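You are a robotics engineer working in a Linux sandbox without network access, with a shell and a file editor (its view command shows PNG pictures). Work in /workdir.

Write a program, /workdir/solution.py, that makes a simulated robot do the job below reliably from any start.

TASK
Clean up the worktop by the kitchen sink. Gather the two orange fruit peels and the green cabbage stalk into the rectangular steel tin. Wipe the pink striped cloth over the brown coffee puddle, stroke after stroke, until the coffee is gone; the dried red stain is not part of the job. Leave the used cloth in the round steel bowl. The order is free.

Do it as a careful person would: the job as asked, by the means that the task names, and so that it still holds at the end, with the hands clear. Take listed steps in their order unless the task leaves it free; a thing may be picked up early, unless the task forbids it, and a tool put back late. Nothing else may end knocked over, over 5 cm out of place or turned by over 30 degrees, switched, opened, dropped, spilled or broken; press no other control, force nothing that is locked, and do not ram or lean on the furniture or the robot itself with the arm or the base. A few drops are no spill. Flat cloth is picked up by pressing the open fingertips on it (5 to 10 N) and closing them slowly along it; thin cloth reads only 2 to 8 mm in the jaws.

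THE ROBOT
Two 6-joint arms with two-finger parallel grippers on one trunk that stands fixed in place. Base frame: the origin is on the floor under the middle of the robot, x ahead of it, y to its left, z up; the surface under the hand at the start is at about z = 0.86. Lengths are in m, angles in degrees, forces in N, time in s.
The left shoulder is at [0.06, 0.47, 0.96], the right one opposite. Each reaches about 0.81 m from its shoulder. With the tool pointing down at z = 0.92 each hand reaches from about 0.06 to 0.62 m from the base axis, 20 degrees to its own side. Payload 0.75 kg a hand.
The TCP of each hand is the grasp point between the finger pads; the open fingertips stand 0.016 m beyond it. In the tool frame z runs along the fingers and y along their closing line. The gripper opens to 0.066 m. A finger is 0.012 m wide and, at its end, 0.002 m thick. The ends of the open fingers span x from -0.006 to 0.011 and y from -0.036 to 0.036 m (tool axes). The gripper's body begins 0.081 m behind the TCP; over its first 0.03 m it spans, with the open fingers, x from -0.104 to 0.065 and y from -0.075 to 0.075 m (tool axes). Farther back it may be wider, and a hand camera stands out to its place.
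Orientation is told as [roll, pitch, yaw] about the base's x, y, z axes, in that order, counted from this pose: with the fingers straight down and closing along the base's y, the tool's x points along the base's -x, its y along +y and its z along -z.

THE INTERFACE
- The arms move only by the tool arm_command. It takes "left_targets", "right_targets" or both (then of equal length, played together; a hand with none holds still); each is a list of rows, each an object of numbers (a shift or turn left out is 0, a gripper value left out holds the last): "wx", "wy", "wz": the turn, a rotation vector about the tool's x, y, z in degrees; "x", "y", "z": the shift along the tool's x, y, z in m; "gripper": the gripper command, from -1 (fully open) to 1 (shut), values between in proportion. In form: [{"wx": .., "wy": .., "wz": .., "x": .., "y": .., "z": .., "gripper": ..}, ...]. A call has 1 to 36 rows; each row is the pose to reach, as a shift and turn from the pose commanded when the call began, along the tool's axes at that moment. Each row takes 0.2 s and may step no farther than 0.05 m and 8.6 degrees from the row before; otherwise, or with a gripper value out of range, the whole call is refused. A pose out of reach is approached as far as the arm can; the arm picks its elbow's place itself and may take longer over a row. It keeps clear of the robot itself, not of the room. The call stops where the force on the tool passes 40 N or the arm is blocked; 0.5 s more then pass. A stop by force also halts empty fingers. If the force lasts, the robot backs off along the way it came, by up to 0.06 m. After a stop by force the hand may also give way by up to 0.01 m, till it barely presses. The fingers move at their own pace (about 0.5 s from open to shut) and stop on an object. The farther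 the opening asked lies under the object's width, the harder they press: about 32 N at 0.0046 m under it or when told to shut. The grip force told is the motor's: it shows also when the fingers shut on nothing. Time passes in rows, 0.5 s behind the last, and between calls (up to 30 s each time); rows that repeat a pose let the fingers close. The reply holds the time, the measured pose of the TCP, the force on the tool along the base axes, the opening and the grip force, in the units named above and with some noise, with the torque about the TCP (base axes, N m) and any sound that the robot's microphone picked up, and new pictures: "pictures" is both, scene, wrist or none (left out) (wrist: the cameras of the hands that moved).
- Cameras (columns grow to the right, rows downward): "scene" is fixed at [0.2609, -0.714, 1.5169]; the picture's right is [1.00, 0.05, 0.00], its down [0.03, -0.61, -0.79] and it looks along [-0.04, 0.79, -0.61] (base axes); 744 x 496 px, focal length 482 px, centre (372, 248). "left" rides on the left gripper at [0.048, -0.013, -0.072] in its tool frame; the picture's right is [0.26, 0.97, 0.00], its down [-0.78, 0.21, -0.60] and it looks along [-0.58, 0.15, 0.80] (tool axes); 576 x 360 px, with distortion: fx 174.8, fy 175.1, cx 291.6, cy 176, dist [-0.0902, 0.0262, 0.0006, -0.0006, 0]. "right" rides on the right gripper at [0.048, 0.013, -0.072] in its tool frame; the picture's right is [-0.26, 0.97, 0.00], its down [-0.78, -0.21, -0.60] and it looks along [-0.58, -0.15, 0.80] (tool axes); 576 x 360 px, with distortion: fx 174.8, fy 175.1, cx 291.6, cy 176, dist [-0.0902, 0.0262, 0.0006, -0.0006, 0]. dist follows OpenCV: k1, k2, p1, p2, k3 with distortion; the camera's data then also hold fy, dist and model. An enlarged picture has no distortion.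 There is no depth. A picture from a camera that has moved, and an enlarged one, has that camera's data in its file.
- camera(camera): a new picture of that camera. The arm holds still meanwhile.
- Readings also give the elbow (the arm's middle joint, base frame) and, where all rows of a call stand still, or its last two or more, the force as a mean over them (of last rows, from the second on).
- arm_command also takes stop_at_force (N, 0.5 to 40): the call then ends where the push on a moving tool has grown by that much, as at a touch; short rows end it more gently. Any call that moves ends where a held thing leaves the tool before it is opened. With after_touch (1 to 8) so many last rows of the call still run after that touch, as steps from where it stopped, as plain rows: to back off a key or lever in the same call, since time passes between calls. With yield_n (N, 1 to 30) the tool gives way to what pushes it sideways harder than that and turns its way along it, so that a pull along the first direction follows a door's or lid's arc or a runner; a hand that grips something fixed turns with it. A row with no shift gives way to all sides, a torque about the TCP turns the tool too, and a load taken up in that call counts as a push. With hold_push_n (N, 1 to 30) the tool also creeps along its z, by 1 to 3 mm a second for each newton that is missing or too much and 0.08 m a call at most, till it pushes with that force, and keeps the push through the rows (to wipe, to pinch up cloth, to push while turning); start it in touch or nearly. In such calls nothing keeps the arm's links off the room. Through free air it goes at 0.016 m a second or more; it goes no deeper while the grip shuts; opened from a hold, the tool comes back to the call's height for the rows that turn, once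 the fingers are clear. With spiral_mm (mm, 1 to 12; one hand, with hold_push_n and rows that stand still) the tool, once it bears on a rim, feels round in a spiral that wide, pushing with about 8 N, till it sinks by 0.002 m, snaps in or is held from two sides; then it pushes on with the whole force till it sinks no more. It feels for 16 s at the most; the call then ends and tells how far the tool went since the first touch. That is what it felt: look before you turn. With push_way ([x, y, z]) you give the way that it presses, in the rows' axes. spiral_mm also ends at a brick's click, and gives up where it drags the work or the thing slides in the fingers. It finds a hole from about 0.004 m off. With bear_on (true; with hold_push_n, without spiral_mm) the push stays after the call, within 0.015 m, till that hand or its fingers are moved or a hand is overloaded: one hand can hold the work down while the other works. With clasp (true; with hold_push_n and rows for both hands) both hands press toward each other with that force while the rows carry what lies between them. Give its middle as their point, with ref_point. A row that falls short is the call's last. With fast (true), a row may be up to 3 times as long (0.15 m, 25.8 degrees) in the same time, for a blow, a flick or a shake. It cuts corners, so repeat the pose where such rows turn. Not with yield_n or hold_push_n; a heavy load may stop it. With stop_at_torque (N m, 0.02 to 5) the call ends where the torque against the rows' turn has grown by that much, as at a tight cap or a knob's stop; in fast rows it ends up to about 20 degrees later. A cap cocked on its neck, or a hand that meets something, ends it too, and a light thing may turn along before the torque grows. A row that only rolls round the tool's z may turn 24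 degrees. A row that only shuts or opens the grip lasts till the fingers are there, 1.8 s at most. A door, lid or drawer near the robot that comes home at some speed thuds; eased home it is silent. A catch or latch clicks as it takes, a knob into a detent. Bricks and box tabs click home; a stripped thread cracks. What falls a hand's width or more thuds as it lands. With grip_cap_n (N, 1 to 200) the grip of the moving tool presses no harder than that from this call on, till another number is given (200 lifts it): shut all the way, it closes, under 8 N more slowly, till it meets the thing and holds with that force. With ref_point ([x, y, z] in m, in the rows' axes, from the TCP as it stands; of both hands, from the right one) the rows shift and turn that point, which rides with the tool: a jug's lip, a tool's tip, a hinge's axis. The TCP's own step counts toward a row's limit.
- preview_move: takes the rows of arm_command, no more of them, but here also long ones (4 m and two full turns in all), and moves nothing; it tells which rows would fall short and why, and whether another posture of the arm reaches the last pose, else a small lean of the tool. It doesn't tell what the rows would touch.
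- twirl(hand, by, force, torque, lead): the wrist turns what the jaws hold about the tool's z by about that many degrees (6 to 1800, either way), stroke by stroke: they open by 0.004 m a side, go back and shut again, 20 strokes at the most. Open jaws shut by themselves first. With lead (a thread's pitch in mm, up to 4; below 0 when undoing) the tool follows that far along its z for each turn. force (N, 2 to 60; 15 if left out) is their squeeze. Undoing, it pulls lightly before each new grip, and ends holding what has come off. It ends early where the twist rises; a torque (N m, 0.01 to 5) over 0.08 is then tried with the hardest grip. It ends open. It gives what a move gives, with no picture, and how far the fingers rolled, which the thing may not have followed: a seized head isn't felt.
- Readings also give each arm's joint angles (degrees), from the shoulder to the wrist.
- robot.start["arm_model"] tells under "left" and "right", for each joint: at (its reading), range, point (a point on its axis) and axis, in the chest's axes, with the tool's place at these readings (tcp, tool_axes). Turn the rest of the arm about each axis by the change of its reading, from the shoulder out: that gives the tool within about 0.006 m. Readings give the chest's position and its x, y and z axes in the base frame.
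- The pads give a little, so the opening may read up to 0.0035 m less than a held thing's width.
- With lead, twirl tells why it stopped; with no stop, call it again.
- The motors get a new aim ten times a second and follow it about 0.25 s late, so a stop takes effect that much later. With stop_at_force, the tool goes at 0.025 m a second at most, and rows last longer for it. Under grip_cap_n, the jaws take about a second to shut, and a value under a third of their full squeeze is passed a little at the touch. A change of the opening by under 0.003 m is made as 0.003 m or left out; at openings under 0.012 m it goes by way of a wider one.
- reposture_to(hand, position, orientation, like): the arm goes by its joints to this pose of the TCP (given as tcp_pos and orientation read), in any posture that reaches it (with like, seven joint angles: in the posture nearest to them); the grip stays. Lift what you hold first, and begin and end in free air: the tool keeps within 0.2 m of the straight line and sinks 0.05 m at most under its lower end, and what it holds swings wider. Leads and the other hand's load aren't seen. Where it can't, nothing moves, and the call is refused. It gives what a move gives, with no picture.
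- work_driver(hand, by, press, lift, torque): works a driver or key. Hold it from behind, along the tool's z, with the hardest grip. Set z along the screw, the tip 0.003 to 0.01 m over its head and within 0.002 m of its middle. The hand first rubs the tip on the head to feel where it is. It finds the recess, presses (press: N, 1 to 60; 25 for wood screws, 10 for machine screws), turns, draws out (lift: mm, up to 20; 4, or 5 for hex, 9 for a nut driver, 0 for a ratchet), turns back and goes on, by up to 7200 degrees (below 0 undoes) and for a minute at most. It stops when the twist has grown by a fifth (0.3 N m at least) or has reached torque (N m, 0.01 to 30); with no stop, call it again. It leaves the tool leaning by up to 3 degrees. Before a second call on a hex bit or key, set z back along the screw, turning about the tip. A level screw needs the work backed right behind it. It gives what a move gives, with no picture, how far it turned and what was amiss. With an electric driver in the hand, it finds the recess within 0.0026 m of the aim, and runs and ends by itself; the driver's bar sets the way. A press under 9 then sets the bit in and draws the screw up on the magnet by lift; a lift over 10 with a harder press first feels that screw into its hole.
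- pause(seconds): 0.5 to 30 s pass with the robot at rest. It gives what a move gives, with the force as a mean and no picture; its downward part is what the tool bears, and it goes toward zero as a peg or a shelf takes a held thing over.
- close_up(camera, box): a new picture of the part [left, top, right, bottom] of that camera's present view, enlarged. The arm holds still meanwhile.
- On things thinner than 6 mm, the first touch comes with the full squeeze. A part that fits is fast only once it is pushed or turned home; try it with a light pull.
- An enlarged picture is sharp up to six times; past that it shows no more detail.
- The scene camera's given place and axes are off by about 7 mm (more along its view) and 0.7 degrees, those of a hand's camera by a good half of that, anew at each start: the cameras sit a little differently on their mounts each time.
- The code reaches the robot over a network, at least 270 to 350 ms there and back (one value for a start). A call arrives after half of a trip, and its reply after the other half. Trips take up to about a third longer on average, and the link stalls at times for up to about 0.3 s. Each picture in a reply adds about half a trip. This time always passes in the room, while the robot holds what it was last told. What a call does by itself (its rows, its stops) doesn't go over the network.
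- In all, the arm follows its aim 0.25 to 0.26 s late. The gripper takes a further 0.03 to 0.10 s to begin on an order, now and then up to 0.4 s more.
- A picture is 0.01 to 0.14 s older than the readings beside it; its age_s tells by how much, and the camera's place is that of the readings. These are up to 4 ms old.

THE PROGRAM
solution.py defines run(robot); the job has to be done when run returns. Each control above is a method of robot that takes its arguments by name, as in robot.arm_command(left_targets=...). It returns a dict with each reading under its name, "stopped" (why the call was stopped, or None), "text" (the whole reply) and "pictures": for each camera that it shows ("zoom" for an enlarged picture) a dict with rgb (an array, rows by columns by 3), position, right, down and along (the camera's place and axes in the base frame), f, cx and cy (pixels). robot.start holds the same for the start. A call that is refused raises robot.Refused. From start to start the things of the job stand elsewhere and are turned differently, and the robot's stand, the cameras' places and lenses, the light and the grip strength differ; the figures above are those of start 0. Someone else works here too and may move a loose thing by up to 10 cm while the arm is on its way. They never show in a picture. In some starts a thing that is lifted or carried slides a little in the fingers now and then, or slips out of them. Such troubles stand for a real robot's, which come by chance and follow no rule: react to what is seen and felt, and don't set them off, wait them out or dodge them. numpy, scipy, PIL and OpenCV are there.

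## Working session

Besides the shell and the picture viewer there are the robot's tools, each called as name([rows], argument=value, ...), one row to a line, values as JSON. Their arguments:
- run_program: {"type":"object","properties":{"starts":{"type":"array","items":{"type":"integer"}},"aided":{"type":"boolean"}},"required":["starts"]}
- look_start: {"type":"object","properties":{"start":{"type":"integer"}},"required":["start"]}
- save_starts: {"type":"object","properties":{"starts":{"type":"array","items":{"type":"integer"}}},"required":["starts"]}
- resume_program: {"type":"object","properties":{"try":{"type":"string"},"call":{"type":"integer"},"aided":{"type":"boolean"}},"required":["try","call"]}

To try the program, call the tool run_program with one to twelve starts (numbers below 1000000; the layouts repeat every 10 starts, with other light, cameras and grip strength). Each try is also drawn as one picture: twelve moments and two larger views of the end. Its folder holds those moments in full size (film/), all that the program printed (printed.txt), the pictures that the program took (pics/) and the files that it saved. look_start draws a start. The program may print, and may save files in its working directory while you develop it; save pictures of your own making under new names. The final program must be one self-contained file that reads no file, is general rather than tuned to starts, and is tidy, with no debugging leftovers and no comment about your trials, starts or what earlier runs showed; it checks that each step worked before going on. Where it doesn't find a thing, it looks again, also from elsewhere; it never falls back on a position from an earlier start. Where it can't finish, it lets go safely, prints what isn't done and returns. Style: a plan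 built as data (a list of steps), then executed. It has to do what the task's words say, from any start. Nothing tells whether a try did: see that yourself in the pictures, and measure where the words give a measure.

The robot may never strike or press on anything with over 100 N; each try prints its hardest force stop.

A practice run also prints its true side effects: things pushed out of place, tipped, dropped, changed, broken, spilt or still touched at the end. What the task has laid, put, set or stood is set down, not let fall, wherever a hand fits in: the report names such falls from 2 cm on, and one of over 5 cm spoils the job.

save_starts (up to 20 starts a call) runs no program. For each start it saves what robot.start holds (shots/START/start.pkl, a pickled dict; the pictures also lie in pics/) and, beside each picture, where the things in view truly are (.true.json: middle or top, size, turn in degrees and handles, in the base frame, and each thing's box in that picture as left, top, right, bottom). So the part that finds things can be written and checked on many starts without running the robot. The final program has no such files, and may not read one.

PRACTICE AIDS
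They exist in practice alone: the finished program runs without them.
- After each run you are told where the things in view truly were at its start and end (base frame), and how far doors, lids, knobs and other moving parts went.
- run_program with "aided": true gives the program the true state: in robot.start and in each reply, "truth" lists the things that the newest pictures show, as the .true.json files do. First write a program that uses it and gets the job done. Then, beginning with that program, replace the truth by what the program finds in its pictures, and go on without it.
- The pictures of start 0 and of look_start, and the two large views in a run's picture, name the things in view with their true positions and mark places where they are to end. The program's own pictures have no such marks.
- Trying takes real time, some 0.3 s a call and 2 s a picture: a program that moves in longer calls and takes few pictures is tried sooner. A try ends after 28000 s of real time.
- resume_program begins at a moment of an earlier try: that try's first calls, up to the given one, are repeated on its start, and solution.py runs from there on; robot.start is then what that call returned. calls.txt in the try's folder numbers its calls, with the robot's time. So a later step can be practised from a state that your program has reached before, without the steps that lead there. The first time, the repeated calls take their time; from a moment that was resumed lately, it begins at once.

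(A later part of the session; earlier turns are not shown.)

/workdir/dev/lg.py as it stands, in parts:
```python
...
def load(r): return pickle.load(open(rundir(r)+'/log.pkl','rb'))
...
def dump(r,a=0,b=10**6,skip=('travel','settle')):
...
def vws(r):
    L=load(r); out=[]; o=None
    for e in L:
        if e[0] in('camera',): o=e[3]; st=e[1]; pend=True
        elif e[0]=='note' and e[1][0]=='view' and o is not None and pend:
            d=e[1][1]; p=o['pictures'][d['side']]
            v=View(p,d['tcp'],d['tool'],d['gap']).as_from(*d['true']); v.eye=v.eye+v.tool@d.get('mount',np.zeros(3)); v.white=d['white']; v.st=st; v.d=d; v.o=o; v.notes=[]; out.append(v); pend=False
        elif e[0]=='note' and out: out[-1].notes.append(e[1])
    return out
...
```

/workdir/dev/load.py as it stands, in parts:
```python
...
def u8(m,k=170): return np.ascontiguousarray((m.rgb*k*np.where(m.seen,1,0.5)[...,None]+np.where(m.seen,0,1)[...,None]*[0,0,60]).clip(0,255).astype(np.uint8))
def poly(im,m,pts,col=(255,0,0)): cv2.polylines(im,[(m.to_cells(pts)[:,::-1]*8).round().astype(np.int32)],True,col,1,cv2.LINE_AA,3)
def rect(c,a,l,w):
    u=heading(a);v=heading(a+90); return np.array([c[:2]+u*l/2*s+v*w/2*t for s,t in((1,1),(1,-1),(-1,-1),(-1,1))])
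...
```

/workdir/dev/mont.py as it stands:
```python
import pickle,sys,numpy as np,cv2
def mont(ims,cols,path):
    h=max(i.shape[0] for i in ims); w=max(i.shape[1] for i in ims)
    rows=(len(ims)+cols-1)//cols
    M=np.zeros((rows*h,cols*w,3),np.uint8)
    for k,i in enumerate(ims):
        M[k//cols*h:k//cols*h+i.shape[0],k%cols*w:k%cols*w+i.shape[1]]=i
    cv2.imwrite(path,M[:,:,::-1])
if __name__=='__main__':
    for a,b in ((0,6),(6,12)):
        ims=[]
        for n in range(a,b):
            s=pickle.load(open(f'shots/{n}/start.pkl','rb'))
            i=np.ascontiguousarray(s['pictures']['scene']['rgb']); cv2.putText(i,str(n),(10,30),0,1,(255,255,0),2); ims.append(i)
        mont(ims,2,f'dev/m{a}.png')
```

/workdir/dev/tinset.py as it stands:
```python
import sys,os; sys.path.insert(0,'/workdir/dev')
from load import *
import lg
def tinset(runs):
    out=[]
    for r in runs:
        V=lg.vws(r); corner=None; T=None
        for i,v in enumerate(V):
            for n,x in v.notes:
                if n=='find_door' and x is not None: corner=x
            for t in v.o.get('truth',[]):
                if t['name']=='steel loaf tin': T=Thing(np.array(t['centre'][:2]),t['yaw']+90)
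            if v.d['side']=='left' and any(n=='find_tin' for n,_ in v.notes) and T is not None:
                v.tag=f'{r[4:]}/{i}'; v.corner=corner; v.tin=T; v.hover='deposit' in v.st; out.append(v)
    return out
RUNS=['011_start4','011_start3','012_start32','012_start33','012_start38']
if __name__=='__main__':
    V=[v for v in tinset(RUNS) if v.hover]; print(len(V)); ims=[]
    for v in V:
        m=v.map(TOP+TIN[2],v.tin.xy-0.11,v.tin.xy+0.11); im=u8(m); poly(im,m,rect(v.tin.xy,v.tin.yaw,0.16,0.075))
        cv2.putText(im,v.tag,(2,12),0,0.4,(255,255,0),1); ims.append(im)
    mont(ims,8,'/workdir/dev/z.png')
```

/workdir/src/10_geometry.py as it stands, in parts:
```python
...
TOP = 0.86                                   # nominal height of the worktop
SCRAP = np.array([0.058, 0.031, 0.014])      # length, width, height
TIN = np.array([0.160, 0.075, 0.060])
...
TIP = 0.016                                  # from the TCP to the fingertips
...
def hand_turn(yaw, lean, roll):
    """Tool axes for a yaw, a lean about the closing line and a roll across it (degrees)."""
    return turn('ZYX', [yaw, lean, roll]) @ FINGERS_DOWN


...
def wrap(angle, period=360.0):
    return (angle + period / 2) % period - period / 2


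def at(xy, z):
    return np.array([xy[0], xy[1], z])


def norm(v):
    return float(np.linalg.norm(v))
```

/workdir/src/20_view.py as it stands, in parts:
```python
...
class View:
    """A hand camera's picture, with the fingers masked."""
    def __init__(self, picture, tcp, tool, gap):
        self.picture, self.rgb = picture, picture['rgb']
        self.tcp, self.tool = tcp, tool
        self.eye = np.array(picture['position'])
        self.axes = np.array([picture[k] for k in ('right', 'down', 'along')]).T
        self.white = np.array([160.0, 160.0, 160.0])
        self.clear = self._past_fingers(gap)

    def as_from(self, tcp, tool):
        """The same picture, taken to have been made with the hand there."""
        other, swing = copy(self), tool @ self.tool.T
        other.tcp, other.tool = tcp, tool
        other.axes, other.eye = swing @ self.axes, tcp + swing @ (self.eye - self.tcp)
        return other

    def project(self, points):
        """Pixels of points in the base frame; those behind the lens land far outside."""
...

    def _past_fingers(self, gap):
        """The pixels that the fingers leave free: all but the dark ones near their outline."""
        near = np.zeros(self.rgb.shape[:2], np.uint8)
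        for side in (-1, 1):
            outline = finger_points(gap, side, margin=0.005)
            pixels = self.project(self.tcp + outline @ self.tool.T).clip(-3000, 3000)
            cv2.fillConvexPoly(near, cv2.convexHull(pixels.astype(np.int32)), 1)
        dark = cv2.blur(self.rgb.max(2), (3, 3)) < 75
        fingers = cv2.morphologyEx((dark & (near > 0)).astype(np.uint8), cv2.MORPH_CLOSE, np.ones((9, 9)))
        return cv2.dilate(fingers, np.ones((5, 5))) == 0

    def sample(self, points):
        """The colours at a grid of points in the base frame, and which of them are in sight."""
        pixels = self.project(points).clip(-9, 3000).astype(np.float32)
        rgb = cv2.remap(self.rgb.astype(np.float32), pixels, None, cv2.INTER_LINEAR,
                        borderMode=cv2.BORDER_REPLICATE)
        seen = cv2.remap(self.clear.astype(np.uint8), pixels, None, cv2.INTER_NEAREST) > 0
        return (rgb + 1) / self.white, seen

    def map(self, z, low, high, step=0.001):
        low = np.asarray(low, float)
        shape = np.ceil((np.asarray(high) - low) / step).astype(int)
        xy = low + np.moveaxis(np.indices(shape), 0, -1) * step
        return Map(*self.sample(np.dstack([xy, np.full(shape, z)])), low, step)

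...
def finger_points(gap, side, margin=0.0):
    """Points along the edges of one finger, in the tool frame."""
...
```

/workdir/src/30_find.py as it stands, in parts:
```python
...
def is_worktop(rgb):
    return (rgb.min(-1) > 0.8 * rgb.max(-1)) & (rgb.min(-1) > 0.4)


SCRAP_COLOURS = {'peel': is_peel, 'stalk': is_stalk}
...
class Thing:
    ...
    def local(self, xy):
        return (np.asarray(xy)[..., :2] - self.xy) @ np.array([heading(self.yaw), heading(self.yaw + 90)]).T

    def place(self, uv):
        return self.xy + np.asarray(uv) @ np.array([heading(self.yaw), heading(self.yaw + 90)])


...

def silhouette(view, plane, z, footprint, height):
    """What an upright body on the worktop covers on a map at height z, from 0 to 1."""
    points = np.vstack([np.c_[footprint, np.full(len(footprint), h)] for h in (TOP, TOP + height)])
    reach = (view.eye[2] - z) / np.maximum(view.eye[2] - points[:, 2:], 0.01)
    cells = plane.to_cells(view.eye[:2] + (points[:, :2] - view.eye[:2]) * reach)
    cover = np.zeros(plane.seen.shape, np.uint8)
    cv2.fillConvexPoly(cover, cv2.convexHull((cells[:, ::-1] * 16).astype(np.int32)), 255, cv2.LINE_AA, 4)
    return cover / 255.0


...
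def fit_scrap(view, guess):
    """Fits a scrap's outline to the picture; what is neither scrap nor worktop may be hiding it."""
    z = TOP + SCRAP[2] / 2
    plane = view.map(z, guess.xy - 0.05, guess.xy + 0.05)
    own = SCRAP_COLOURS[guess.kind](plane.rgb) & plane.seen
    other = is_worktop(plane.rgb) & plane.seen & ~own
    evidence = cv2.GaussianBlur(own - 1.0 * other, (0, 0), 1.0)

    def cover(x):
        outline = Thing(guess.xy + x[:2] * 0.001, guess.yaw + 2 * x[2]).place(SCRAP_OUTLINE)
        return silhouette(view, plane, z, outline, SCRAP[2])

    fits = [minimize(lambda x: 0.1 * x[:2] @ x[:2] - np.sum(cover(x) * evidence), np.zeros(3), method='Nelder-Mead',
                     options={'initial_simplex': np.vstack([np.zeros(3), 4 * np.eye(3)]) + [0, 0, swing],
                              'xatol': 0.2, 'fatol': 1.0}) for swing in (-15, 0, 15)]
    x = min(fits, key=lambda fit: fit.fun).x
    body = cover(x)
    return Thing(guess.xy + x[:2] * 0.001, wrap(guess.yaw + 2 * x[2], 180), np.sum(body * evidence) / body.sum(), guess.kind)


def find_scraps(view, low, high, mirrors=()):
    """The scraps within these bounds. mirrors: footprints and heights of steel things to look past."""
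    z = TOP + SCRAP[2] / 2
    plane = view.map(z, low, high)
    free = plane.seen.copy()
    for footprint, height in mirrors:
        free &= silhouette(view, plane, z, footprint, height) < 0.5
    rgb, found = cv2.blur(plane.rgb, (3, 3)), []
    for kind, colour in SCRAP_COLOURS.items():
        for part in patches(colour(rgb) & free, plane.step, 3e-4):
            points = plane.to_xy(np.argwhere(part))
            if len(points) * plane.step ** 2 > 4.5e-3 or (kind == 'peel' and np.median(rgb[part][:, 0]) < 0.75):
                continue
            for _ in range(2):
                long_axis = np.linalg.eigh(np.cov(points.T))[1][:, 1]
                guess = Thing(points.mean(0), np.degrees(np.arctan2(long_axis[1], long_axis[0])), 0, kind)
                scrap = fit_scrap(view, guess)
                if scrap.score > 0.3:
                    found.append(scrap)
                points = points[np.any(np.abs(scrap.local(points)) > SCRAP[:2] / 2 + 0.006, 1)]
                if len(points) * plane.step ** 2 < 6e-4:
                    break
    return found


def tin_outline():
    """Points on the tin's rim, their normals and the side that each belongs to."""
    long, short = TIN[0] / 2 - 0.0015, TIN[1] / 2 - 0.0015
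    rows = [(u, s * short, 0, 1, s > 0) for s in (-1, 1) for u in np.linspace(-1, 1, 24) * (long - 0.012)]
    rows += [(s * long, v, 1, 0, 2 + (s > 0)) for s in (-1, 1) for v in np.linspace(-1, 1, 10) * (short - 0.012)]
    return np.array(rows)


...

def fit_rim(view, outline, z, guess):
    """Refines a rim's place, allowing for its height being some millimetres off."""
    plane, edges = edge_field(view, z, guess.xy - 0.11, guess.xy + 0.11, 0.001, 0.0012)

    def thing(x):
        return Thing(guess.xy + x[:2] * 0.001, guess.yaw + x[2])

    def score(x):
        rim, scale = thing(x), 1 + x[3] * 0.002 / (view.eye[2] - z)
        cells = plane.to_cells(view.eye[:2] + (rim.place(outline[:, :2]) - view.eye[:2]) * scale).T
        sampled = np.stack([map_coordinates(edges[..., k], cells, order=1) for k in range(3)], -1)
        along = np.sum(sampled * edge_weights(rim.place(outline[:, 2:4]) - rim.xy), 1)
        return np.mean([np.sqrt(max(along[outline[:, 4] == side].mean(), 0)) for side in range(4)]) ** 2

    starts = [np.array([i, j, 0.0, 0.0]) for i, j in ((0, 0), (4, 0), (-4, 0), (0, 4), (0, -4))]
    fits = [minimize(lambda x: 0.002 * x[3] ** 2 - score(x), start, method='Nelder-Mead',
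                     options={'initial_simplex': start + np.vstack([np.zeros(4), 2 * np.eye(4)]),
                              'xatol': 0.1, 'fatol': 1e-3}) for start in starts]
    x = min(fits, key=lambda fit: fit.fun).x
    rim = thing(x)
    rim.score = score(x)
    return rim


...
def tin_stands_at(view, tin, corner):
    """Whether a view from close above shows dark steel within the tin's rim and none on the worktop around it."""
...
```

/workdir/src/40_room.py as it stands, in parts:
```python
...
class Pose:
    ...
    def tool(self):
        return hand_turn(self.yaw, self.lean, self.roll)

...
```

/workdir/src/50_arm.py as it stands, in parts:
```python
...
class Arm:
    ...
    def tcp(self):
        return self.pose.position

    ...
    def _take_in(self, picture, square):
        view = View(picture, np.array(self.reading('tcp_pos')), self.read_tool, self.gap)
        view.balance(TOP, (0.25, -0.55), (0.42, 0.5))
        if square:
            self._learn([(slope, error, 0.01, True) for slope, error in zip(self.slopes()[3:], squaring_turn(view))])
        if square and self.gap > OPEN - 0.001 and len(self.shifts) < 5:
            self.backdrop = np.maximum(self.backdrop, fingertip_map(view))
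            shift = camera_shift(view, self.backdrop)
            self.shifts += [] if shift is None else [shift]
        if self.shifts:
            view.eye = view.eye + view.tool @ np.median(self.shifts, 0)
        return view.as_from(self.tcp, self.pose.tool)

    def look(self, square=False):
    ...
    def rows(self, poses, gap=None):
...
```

View /workdir/dev/z.png

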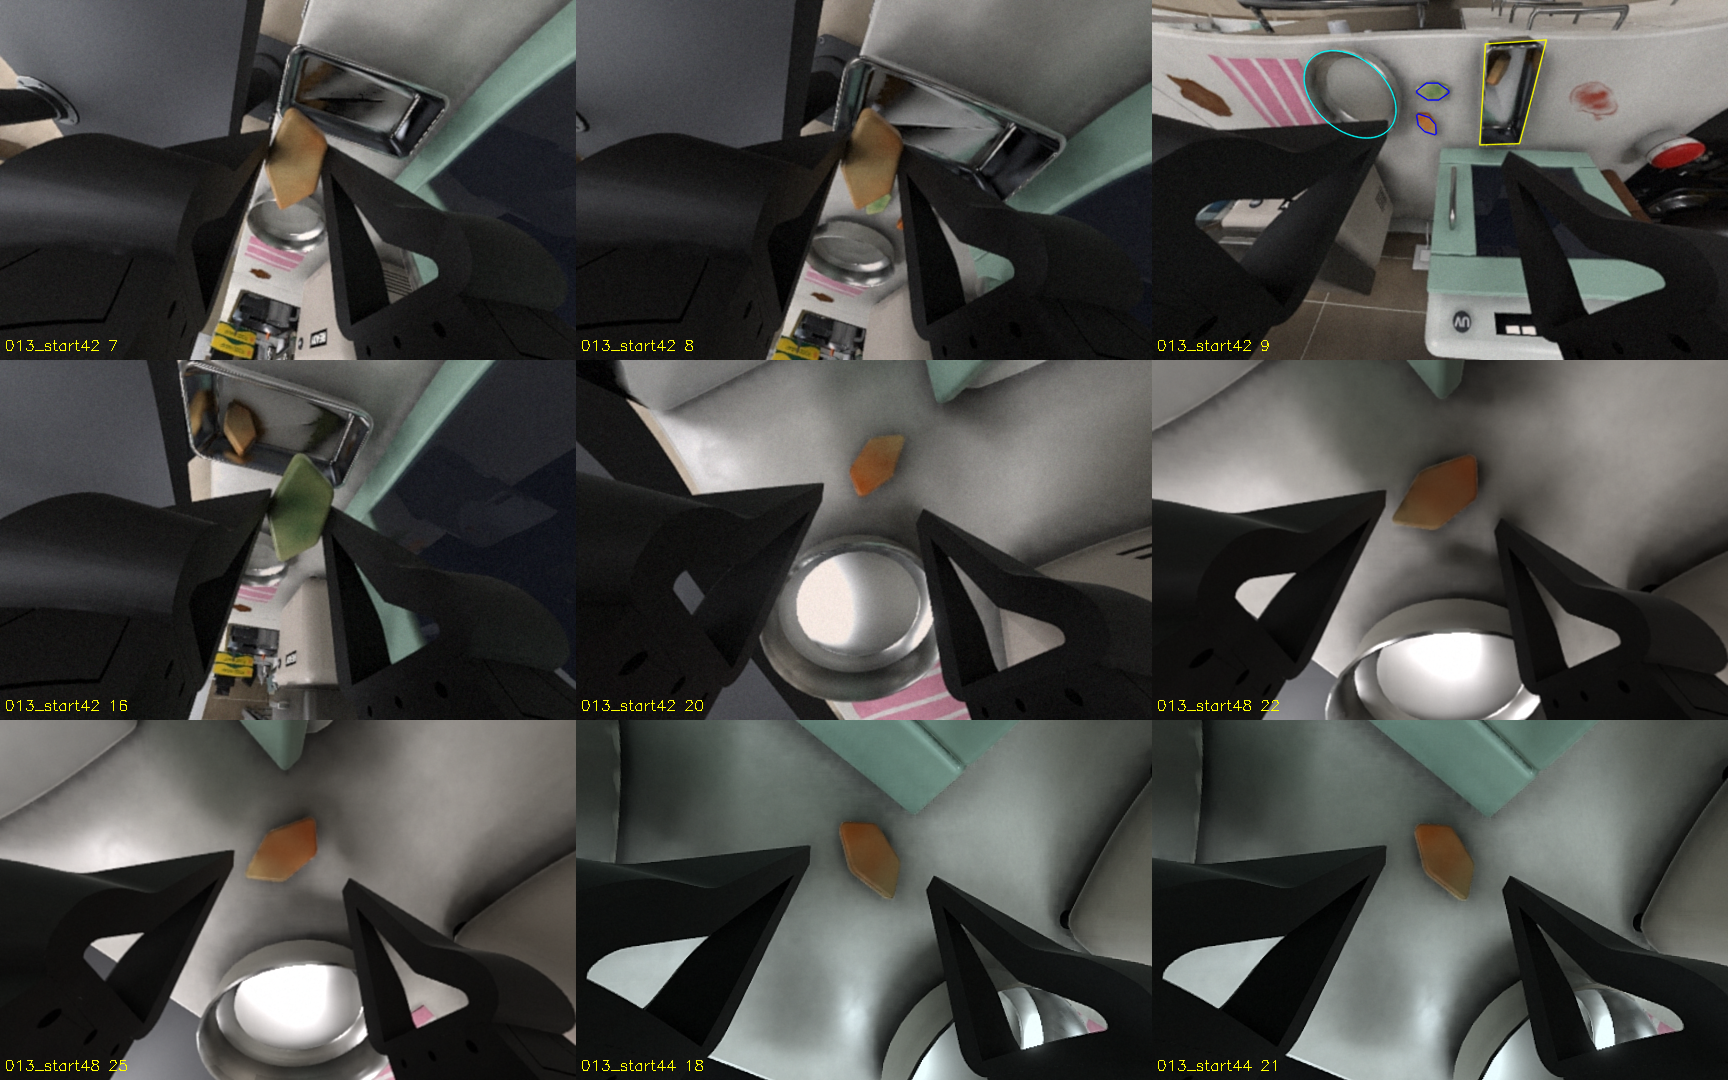

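```bash
cd /workdir && python - <<'E'
s=open('src/30_find.py').read()
s=s.replace('''def silhouette(view''','''def unshaded(plane):
    """A map's colours relative to the worktop close by, which evens out light and shade."""
    bare = (is_worktop(plane.rgb * 2) & plane.seen).astype(np.float32) + 1e-3
    level = np.clip(plane.rgb.mean(2), 0.3, 1.3).astype(np.float32)
    spread = 0.015 / plane.step
    return plane.rgb * (cv2.GaussianBlur(bare, (0, 0), spread) / cv2.GaussianBlur(level * bare, (0, 0), spread))[..., None]


def silhouette(view''',1)
s=s.replace('''    own = SCRAP_COLOURS[guess.kind](plane.rgb) & plane.seen
    other = is_worktop(plane.rgb) & plane.seen & ~own
''','''    rgb = unshaded(plane)
    own = SCRAP_COLOURS[guess.kind](rgb) & plane.seen
    other = is_worktop(rgb) & plane.seen & ~own
''')
s=s.replace("rgb, found = cv2.blur(plane.rgb, (3, 3)), []","rgb, found = cv2.blur(unshaded(plane), (3, 3)), []")
open('src/30_find.py','w').write(s)
E
cat > dev/t5.py <<'E'
import sys; sys.path.insert(0,'/workdir/dev')
from load import *
import lg
# colour statistics of true scraps and the coffee, in unshaded maps
for r in sys.argv[1:]:
    V=lg.vws(r); T={}; rows={'look':[], 'near':[]}
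    for i,v in enumerate(V):
        if v.o.get('truth'): T=[t for t in v.o['truth'] if t['name'] in('fruit peel','cabbage stalk') and t['centre'][2]<0.869]
        if v.d['side']!='left' or 'deposit' in v.st or 'tin_has' in v.st or i==0: continue
        for t in T:
            xy=np.array(t['centre'][:2]); near='sight' in v.st.split('/')[-2]
            if near and norm(xy-v.tcp[:2])>0.09: continue
            m=v.map(TOP+0.01,xy-0.05,xy+0.05); rgb=unshaded(m); c=rgb[42:52,42:52][m.seen[42:52,42:52]]
            if len(c)<50: continue
            f=[s for s in find_scraps(v,xy-0.05,xy+0.05) if norm(s.xy-xy)<0.018]
            c=np.median(c,0)
            rows['near' if near else 'look'].append((t['name'][0],i,c,f[0].score if f else 0))
    for k,R in rows.items():
        P=np.array([c for n,i,c,s in R if n=='f']); S=np.array([c for n,i,c,s in R if n=='c'])
        print(r,k,'peel r',P[:,0].min().round(2),P[:,0].max().round(2),'g/r',(P[:,1]/P[:,0]).min().round(2),(P[:,1]/P[:,0]).max().round(2),'stalk g',S[:,1].min().round(2),'scores',np.sort([s for *_,s in R])[:3].round(2),'missed',[(n,i) for n,i,c,s in R if s==0])
E
python dev/t5.py 013_start42 013_start48 013_start44 013_start40 012_start33 012_start32 012_start38
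```

```text
013_start42 look peel r 1.2 1.4 g/r 0.66 0.86 stalk g 0.94 scores [0.58 0.69 0.71] missed []
013_start42 near peel r 1.17 1.45 g/r 0.63 0.87 stalk g 0.76 scores [0.42 0.54 0.68] missed []
013_start48 look peel r 1.26 1.59 g/r 0.65 0.85 stalk g 0.89 scores [0.69 0.7  0.71] missed []
013_start48 near peel r 1.09 1.59 g/r 0.63 0.87 stalk g 0.82 scores [0.67 0.72 0.73] missed []
013_start44 look peel r 1.19 1.44 g/r 0.71 0.84 stalk g 0.97 scores [0.74 0.75 0.76] missed []
013_start44 near peel r 0.93 1.5 g/r 0.66 0.85 stalk g 0.89 scores [0.72 0.72 0.76] missed []
013_start40 look peel r 1.18 1.38 g/r 0.68 0.84 stalk g 1.02 scores [0.7  0.71 0.71] missed []
013_start40 near peel r 1.02 1.49 g/r 0.62 0.87 stalk g 0.8 scores [0.59 0.68 0.68] missed []
012_start33 look peel r 1.2 1.44 g/r 0.65 0.84 stalk g 0.92 scores [0.7  0.71 0.71] missed []
012_start33 near peel r 0.95 1.51 g/r 0.63 0.83 stalk g 0.81 scores [0.51 0.57 0.66] missed []
012_start32 look peel r 1.19 1.39 g/r 0.67 0.86 stalk g 0.95 scores [0.67 0.67 0.69] missed []
012_start32 near peel r 1.15 1.44 g/r 0.64 0.87 stalk g 0.9 scores [0.41 0.65 0.65] missed []
012_start38 look peel r 1.3 1.38 g/r 0.72 0.86 stalk g 0.89 scores [0.67 0.7  0.71] missed []
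012_start38 near peel r 1.32 1.38 g/r 0.86 0.87 stalk g 0.59 scores [0.5  0.65 0.68] missed []
```

```bash
cd /workdir && cat > dev/tinref.py <<'E'
import sys; sys.path.insert(0,'/workdir/dev')
from tinset import *
def refset(runs):
    out=[]
    for r in runs:
        V=lg.vws(r); corner=None; known=None; T=[]
        for i,v in enumerate(V):
            T=v.o.get('truth') or T
            if v.d['side']!='left': continue
            hover='deposit' in v.st
            for n,x in v.notes:
                if n=='find_door' and x is not None: corner=x
                if n=='find_tin' and not hover and x['score']>0.33: known=Thing(x['xy'],x['yaw'])
            tt=[t for t in T if t['name']=='steel loaf tin']; hs=[t for t in T if t['name'] in('fruit peel','cabbage stalk') and t['centre'][2]>0.93]
            if not(hover and tt and hs): continue
            tin=Thing(np.array(tt[0]['centre'][:2]),tt[0]['yaw']+90)
            if not np.all(np.abs(tin.local(v.tcp))<[0.08,0.04]): continue
            # the held scrap in the tool frame, by triangulation against its true tilt-free guess
            p=np.array([0.35,0.1,TOP+TIP]); tool=hand_turn(0,0,0); w=v.as_from(p,tool)
            f=[s for s in find_scraps(w,p[:2]-0.05,p[:2]+0.05) if norm(s.xy-p[:2])<0.02]
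            if not f: continue
            held=tool.T@(at(f[0].xy,TOP+SCRAP[2]/2)-p)
            e=np.array(hs[0]['centre'])-(v.tcp+v.tool@held)
            v.tag=f'{r[4:]}/{i}'; v.corner=corner; v.known=known; v.tin=tin; v.e=e; v.ref=Thing(tin.xy-e[:2],tin.yaw); out.append(v)
    return out
RUNS+=['013_start48','013_start44','013_start42','013_start40']
if __name__=='__main__':
    V=refset(RUNS)
    for v in V: del v.o, v.notes
    pickle.dump([v.__dict__ for v in V],open('/workdir/dev/tinref.pkl','wb'))
    for v in V: print(v.tag,'z%d'%(v.tcp[2]*1000),'e',(v.e*1000).round(),'lookout err',(v.ref.local(v.known.xy)*1000).round(),round(wrap(v.known.yaw-v.ref.yaw,180),1))
E
python dev/tinref.py | awk '{printf "%s   |   ", $0; if (NR%2==0) print ""}'
```

```text
start4/7 z1035 e [ 4.  1. -1.] lookout err [-5.  1.] -0.6   |   start4/8 z971 e [ 6. -0. -1.] lookout err [-6.  3.] -0.6   |   
start4/13 z1036 e [5. 0. 0.] lookout err [-4.  2.] -1.4   |   start4/14 z971 e [5. 0. 1.] lookout err [-4.  2.] -1.4   |   
start4/19 z1029 e [10. -0. -1.] lookout err [-9.  5.] -0.4   |   start4/20 z966 e [10.  4. -1.] lookout err [-11.   1.] -0.4   |   
start3/10 z1037 e [ 3.  1. -2.] lookout err [ 2. -1.] -0.9   |   start3/11 z975 e [ 3.  1. -2.] lookout err [ 2. -1.] -0.9   |   
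start3/16 z1036 e [ 6. -0. -5.] lookout err [ 4. -2.] 1.5   |   start3/17 z969 e [ 8.  1. -5.] lookout err [ 6. -3.] 1.5   |   
start3/28 z1047 e [  9.  -9. -10.] lookout err [-1. -9.] 1.1   |   start3/29 z963 e [  5.  -6. -12.] lookout err [ 1. -5.] 1.1   |   
start32/7 z1030 e [ 5. -1. -2.] lookout err [ -6. -10.] 1.1   |   start32/8 z966 e [ 3.  4. -2.] lookout err [-7. -5.] 1.1   |   
start32/9 z966 e [ 4.  4. -3.] lookout err [-7. -5.] 1.1   |   start32/10 z1011 e [ 3.  3. -0.] lookout err [-8. -5.] 1.1   |   
start32/11 z979 e [ 5.  6. -2.] lookout err [-5. -3.] 1.1   |   start32/16 z1031 e [ 4. -2. -4.] lookout err [-1. -7.] 1.0   |   
start32/17 z973 e [ 9. -4. -4.] lookout err [ 3. -9.] 1.0   |   start32/22 z1029 e [  6.  -8. -12.] lookout err [ -5. -12.] -0.3   |   
start32/23 z1029 e [  6.  -8. -11.] lookout err [ -5. -12.] -0.3   |   start32/24 z1031 e [ -2.  12. -11.] lookout err [-12.   9.] -0.3   |   
start32/25 z1031 e [ -2.  13. -11.] lookout err [-12.  10.] -0.3   |   start32/26 z1027 e [  6.  -8. -12.] lookout err [ -5. -11.] -0.3   |   
start32/27 z1027 e [  6.  -7. -11.] lookout err [ -5. -11.] -0.3   |   start32/28 z1038 e [  6.  -8. -11.] lookout err [ -5. -12.] -0.3   |   
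start32/29 z966 e [  9.  -7. -12.] lookout err [ -2. -10.] -0.3   |   start32/30 z966 e [  7.  -8. -12.] lookout err [ -4. -12.] -0.3   |   
start32/31 z1030 e [  4.  12. -12.] lookout err [-6.  9.] -0.3   |   start32/32 z976 e [  0.  14. -12.] lookout err [-9. 11.] -0.3   |   
start33/7 z1031 e [ 2.  1. -2.] lookout err [ 1. -2.] 1.0   |   start33/8 z971 e [ 3.  3. -2.] lookout err [ 3. -2.] 1.0   |   
start33/13 z1019 e [ 4.  1. -1.] lookout err [ 4. -4.] 2.0   |   start33/14 z963 e [ 3.  1. -1.] lookout err [ 3. -3.] 2.0   |   
start33/22 z1031 e [ 1.  0. -9.] lookout err [ 5. -3.] 1.0   |   start33/23 z964 e [11.  5. -7.] lookout err [14. -8.] 1.0   |   
start38/7 z1030 e [ 1.  6. -1.] lookout err [ 3. -9.] -0.0   |   start38/8 z970 e [ 3.  6. -1.] lookout err [ 0. -9.] -0.0   |   
start38/9 z970 e [ 2.  6. -2.] lookout err [ 1. -9.] -0.0   |   start38/10 z1026 e [2. 5. 1.] lookout err [ 2. -8.] -0.0   |   
start38/11 z966 e [3. 7. 0.] lookout err [  1. -10.] -0.0   |   start38/12 z966 e [3. 7. 0.] lookout err [  1. -10.] -0.0   |   
start38/13 z1012 e [4. 5. 1.] lookout err [-0. -9.] -0.0   |   start38/14 z971 e [1. 6. 0.] lookout err [ 2. -9.] -0.0   |   
start38/22 z1030 e [ 6.  7. -6.] lookout err [ -2. -11.] -0.0   |   start38/23 z973 e [11. 12. -6.] lookout err [ -6. -17.] -0.0   |   
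start48/10 z1030 e [ 0. -3. -1.] lookout err [ 1. -1.] 0.6   |   start48/17 z1030 e [-1. -6. -4.] lookout err [1. 3.] 0.0   |   
start44/7 z1036 e [ 2. -4.  2.] lookout err [-2. -2.] 0.7   |   start44/8 z970 e [ 3. -6.  1.] lookout err [-2.  1.] 0.7   |   
start44/13 z1029 e [-1. -6. -1.] lookout err [ 2. -0.] -0.4   |   start42/7 z1038 e [ 3.  2. -1.] lookout err [-7. -8.] 1.0   |   
start42/8 z973 e [ 2.  3. -1.] lookout err [-8. -7.] 1.0   |   start42/16 z1029 e [ 4. -0. -1.] lookout err [-6. -5.] -1.0   |   
start40/7 z1031 e [-12.  -5.   2.] lookout err [5. 7.] -2.8   |   start40/27 z1030 e [-10.  -8.   2.] lookout err [ 2. 10.] -2.5   |   
```

```bash
cd /workdir && cat > dev/t6.py <<'E'
import sys; sys.path.insert(0,'/workdir/dev')
from tinset import *
def loadref():
    V=[]
    for d in pickle.load(open('/workdir/dev/tinref.pkl','rb')):
        v=View.__new__(View); v.__dict__=d; V.append(v)
    return V
if __name__=='__main__':
  V=[v for v in loadref() if abs(v.e[2])<0.0055]
  ims=[]
  for v in V:
    u,w=np.meshgrid(np.arange(-0.11,0.11,0.0007),np.arange(-0.06,0.06,0.0007))
    side=np.sign(v.ref.local(v.eye)[1])
    P=v.ref.place(np.dstack([u,-w*side])); rgb,seen=v.sample(np.dstack([P,np.full(u.shape,TOP+TIN[2])]))
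    im=np.ascontiguousarray((rgb*190*np.where(seen,1,0.6)[...,None]+np.where(seen,0,1)[...,None]*[0,0,50]).clip(0,255).astype(np.uint8))
    cv2.rectangle(im,(int(0.03/.0007),int(0.0225/.0007)),(int(.19/.0007),int(.0975/.0007)),(255,0,0),1)
    cv2.putText(im,v.tag+' %d'%(v.tcp[2]*1000),(2,165),0,0.4,(255,255,0),1); ims.append(im)
  mont(ims[:36],6,'/workdir/dev/z.png')
E
python dev/t6.py
```

```text
(no output)
```

View /workdir/dev/z.png

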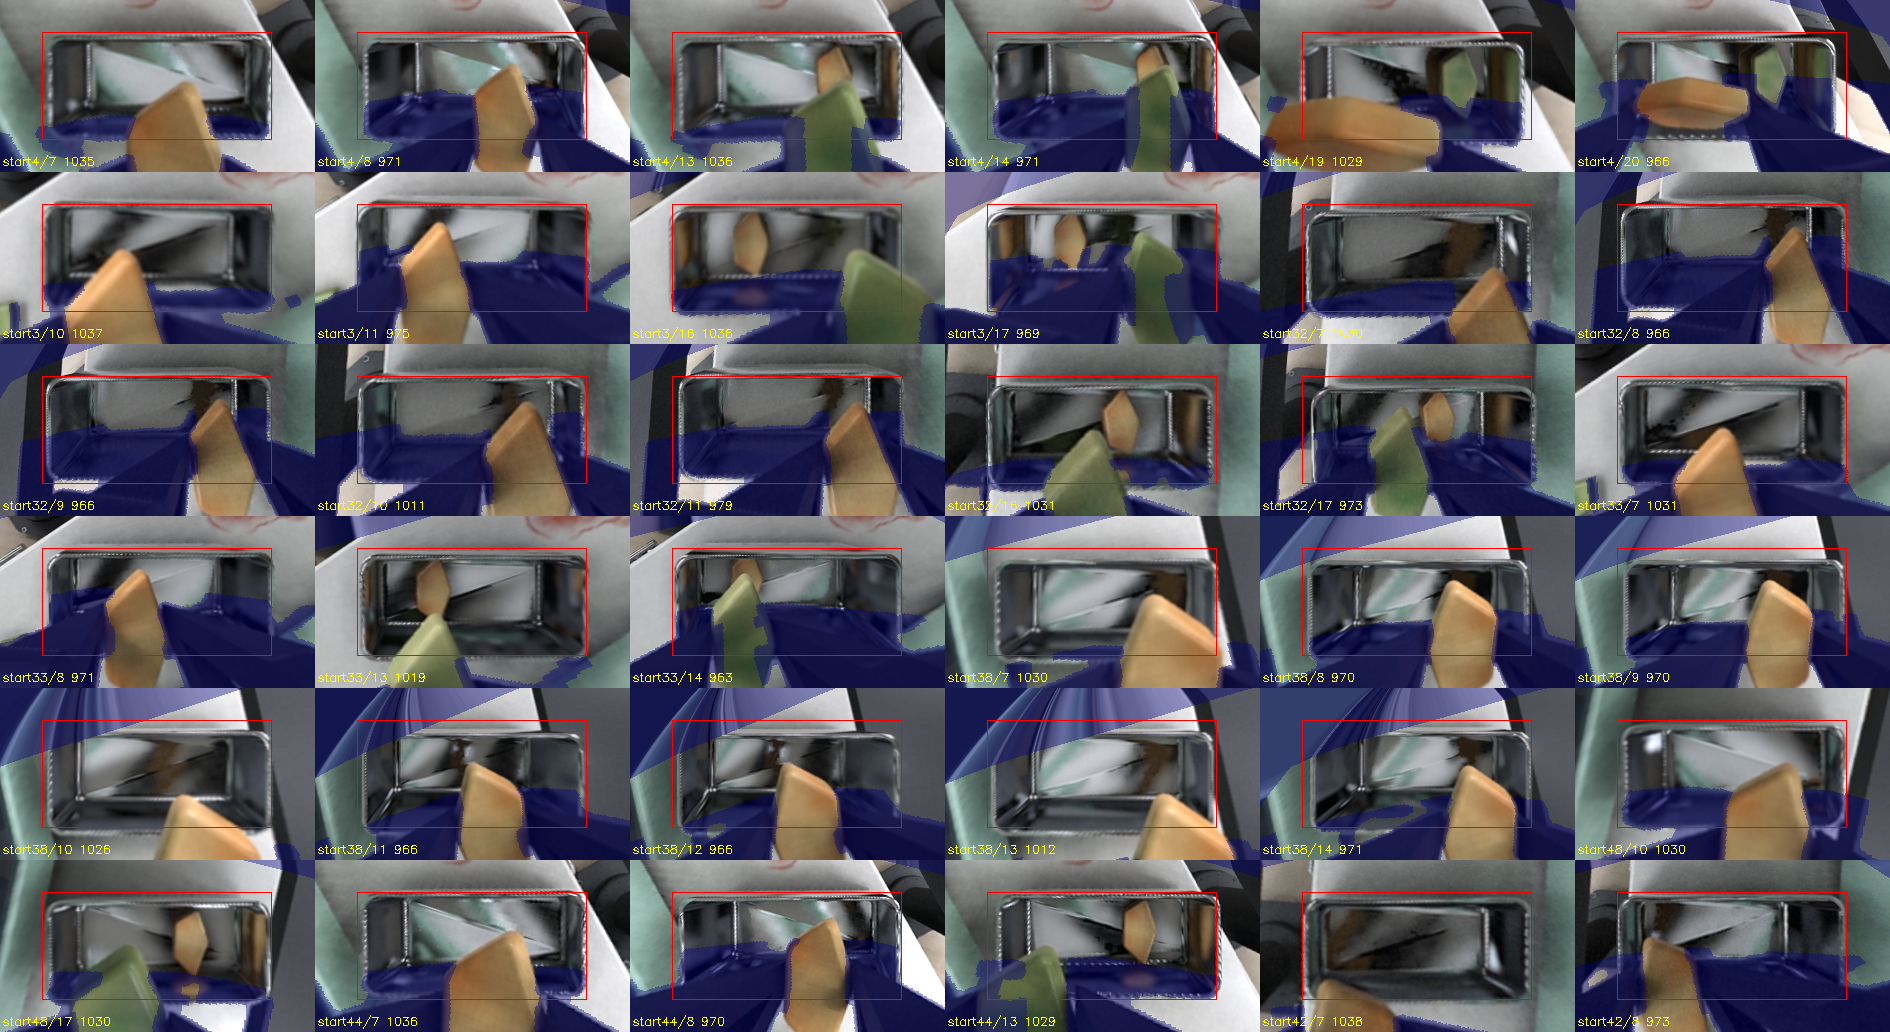

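```bash
cd /workdir && cat > dev/t7.py <<'E'
import sys; sys.path.insert(0,'/workdir/dev')
from t6 import *
V=loadref(); ims=[]
for tag in ('start32/7','start33/13','start38/7','start48/10','start44/7','start42/7','start40/7','start40/27','start33/8'):
    v=[v for v in V if v.tag==tag][0]; im=(255*(v.rgb/255)**0.55).astype(np.uint8)
    for m,c in((0,(255,0,0)),(0.002,(255,255,0))):
      for side in(-1,1):
        px=v.project(v.tcp+finger_points(v.d['gap'],side,m)@v.tool.T).clip(-3000,3000)
        cv2.polylines(im,[cv2.convexHull(px.astype(np.int32))],True,c,1)
    cv2.putText(im,tag+' '+str((v.d['mount']*1000).round()),(4,350),0,0.5,(255,255,0),1); ims.append(im)
mont(ims,3,'/workdir/dev/z.png')
E
python dev/t7.py
```

```text
(no output)
```

View /workdir/dev/z.png

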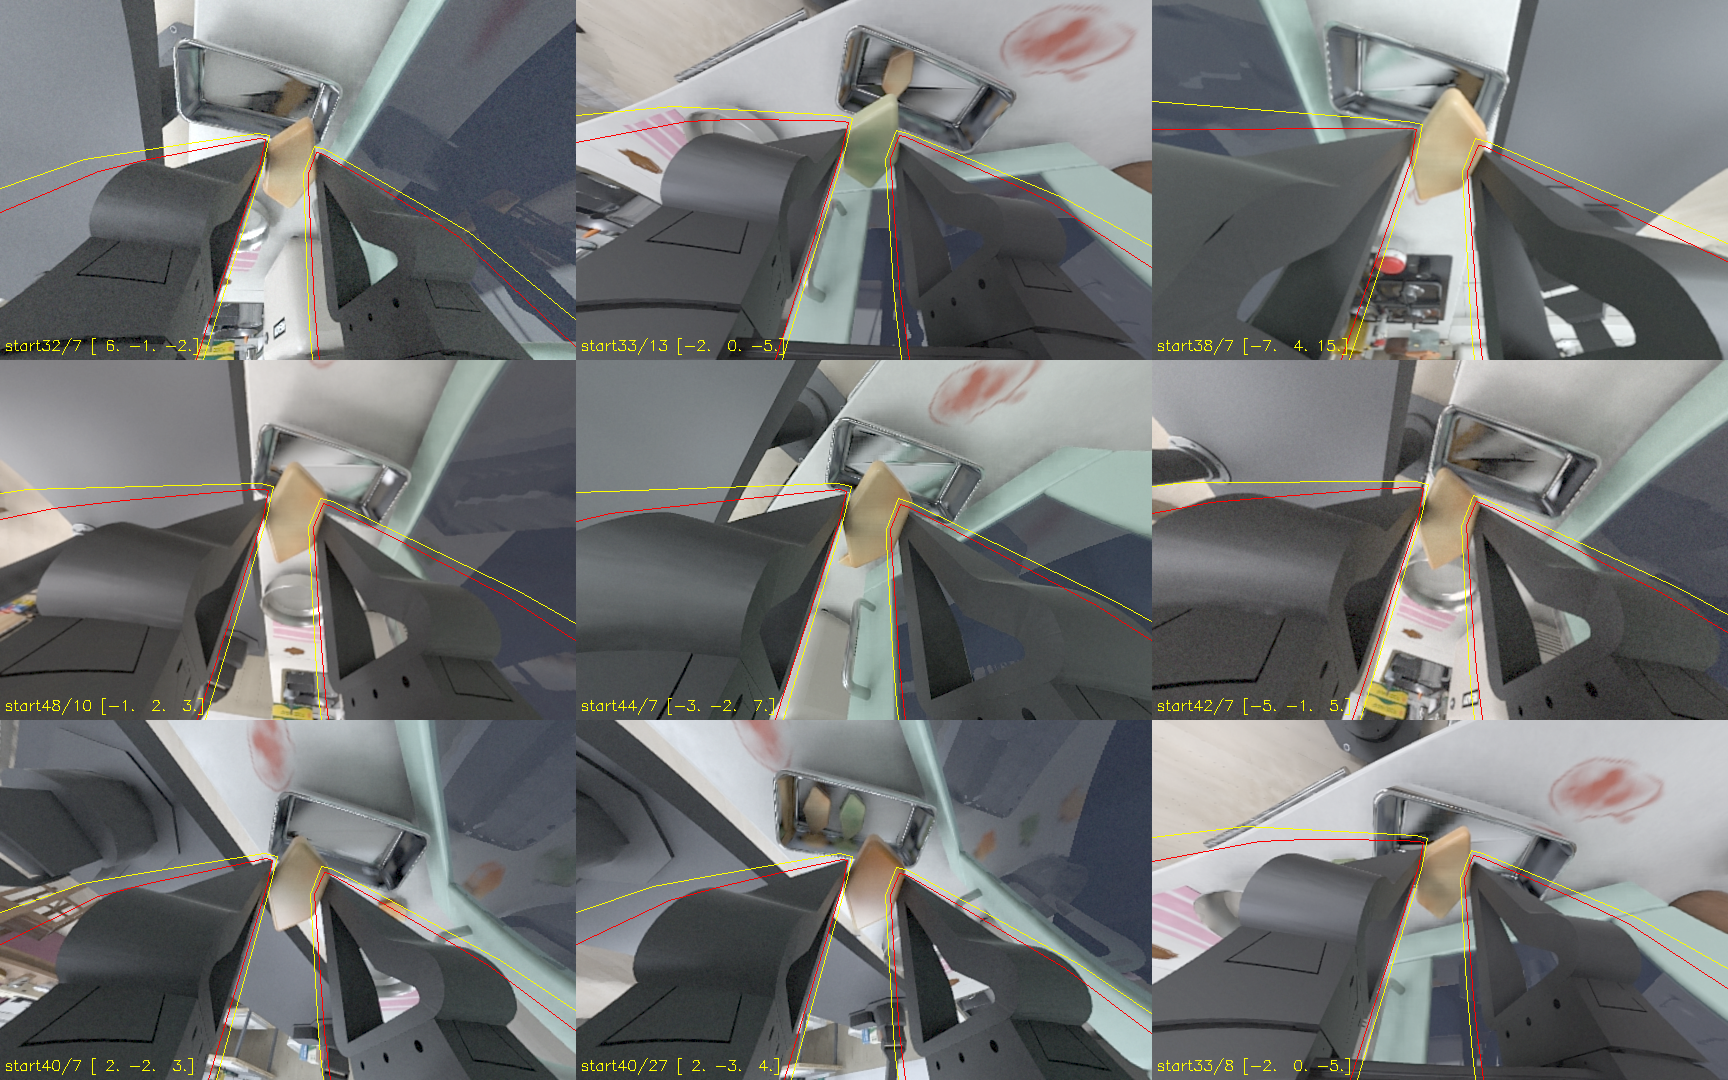

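```bash
cd /workdir && python - <<'E'
s=open('src/20_view.py').read()
s=s.replace('''        self.clear = self._past_fingers(gap)
''','''        self.clear = self.past_fingers(gap, margin=0.005)
''')
s=s.replace("def _past_fingers(self, gap):","def past_fingers(self, gap, margin):").replace("finger_points(gap, side, margin=0.005)","finger_points(gap, side, margin)")
open('src/20_view.py','w').write(s)
s=open('src/50_arm.py').read()
s=s.replace('''            view.eye = view.eye + view.tool @ np.median(self.shifts, 0)
''','''            view.eye = view.eye + view.tool @ np.median(self.shifts, 0)
            view.clear = view.past_fingers(self.gap, margin=0.001)
''')
open('src/50_arm.py','w').write(s)
s=open('dev/lg.py').read()
s=s.replace("v.white=d['white'];","v.white=d['white']; v.clear=v.past_fingers(d['gap'],0.001) if np.any(d.get('mount',0)) else v.clear;")
open('dev/lg.py','w').write(s)
s=open('src/30_find.py').read()
s=s.replace("other = is_worktop(rgb) & plane.seen & ~own","other = is_worktop(rgb) & (rgb[..., 2] > 0.9 * rgb.max(2)) & plane.seen & ~own")
s=s.replace('''def fit_rim(view, outline, z, guess):
    """Refines a rim's place, allowing for its height being some millimetres off."""''','''def fit_rim(view, outline, z, guess, trust=0.0):
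    """Refines a rim's place, allowing for its height being some millimetres off. trust: how much it keeps to the guess."""''')
s=s.replace('''    starts = [np.array([i, j, 0.0, 0.0]) for i, j in ((0, 0), (4, 0), (-4, 0), (0, 4), (0, -4))]
    fits = [minimize(lambda x: 0.002 * x[3] ** 2 - score(x), start, method='Nelder-Mead',''','''    starts = [np.array([i, j, 0.0, 0.0]) for i, j in product((-6, 0, 6), repeat=2)]
    springs = np.array([trust, trust, 6 * trust, 0.002])
    fits = [minimize(lambda x: springs @ x ** 2 - score(x), start, method='Nelder-Mead',''')
open('src/30_find.py','w').write(s)
E
python dev/tinref.py >/dev/null; cat > dev/t8.py <<'E'
import sys; sys.path.insert(0,'/workdir/dev')
from t6 import *
V=[v for v in loadref() if v.tcp[2]>1.0]; ims=[]
for v in V:
    t=fit_rim(v,tin_outline(),TOP+TIN[2],v.known,0.0005)
    sg=np.sign(v.ref.local(v.eye)[1])
    print(f"{v.tag:11s} ez{v.e[2]*1000:4.0f} look",(v.ref.local(v.known.xy)*[1000,1000*sg]).round(),'fit',(v.ref.local(t.xy)*[1000,1000*sg]).round(),round(wrap(t.yaw-v.ref.yaw,180),1),'s%.2f'%t.score,tin_stands_at(v,t,v.corner))
    m=v.map(TOP+TIN[2],t.xy-0.1,t.xy+0.1,0.0008); im=u8(m); poly(im,m,rect(t.xy,t.yaw,0.16,0.075)); cv2.putText(im,v.tag,(2,12),0,0.4,(255,255,0),1); ims.append(im)
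mont(ims,7,'/workdir/dev/z.png')
E
python dev/t8.py
```

```text
start4/7    ez  -1 look [-5. -1.] fit [ 1. -3.] -0.4 s0.50 True
start4/13   ez   0 look [-4. -2.] fit [-0. -4.] -1.7 s0.37 True
start4/19   ez  -1 look [-9. -4.] fit [-3. -4.] -0.4 s0.34 True
start3/10   ez  -2 look [ 2. -0.] fit [-0.  2.] -2.0 s0.47 True
start3/16   ez  -5 look [ 4. -2.] fit [-2.  1.] 0.6 s0.40 False
start3/28   ez -10 look [-1. -9.] fit [-6. -8.] 0.3 s0.31 True
start32/7   ez  -3 look [-9. -8.] fit [-4. -3.] 0.4 s0.58 True
start32/10  ez  -0 look [-8. -5.] fit [-2.  2.] 1.1 s0.43 True
start32/16  ez  -4 look [-1. -7.] fit [-3. -6.] 0.1 s0.60 False
start32/22  ez -12 look [ -6. -12.] fit [ -4. -12.] -0.3 s0.47 True
start32/23  ez -11 look [ -8. -12.] fit [ -6. -12.] -0.3 s0.46 True
start32/24  ez -12 look [ -3. -11.] fit [  1. -11.] -0.5 s0.45 True
start32/25  ez -12 look [ -3. -11.] fit [  1. -11.] -0.2 s0.46 True
start32/26  ez -12 look [ -3. -10.] fit [-1. -6.] -0.9 s0.49 True
start32/27  ez -11 look [-2. -9.] fit [-1. -9.] -0.4 s0.48 True
start32/28  ez -11 look [ -6. -12.] fit [ -3. -12.] 0.1 s0.52 True
start32/31  ez -12 look [-6. -8.] fit [ 1. -9.] -0.4 s0.49 True
start33/7   ez  -2 look [ 1. -2.] fit [ 1. -1.] -0.2 s0.50 True
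start33/13  ez  -1 look [ 4. -4.] fit [ 0. -3.] 0.3 s0.51 True
start33/22  ez  -9 look [ 6. -3.] fit [-2. -4.] 1.0 s0.41 True
start38/7   ez  -1 look [ 3. -8.] fit [ 1. -8.] 0.5 s0.53 True
start38/10  ez   1 look [ 2. -8.] fit [ 2. -7.] -0.2 s0.50 True
start38/13  ez   1 look [ 1. -8.] fit [ 3. -8.] 0.6 s0.49 True
start38/22  ez  -6 look [-2. -9.] fit [ -1. -10.] 0.6 s0.47 True
start48/10  ez  -1 look [1. 1.] fit [ 2. -1.] 0.3 s0.43 False
start48/17  ez  -4 look [ 1. -3.] fit [ 3. -4.] 0.4 s0.52 False
start44/7   ez   2 look [-2.  2.] fit [0. 2.] -0.5 s0.47 True
start44/13  ez  -1 look [-1. -3.] fit [ 2. -5.] 0.2 s0.51 False
start42/7   ez  -1 look [-7. -8.] fit [-3. -5.] 0.2 s0.64 True
start42/16  ez  -1 look [-6. -5.] fit [-3. -5.] -1.1 s0.58 False
start40/7   ez   1 look [-2. -2.] fit [1. 1.] -1.9 s0.57 False
start40/27  ez   2 look [ 1. -9.] fit [ 5. -9.] -1.4 s0.52 False
```

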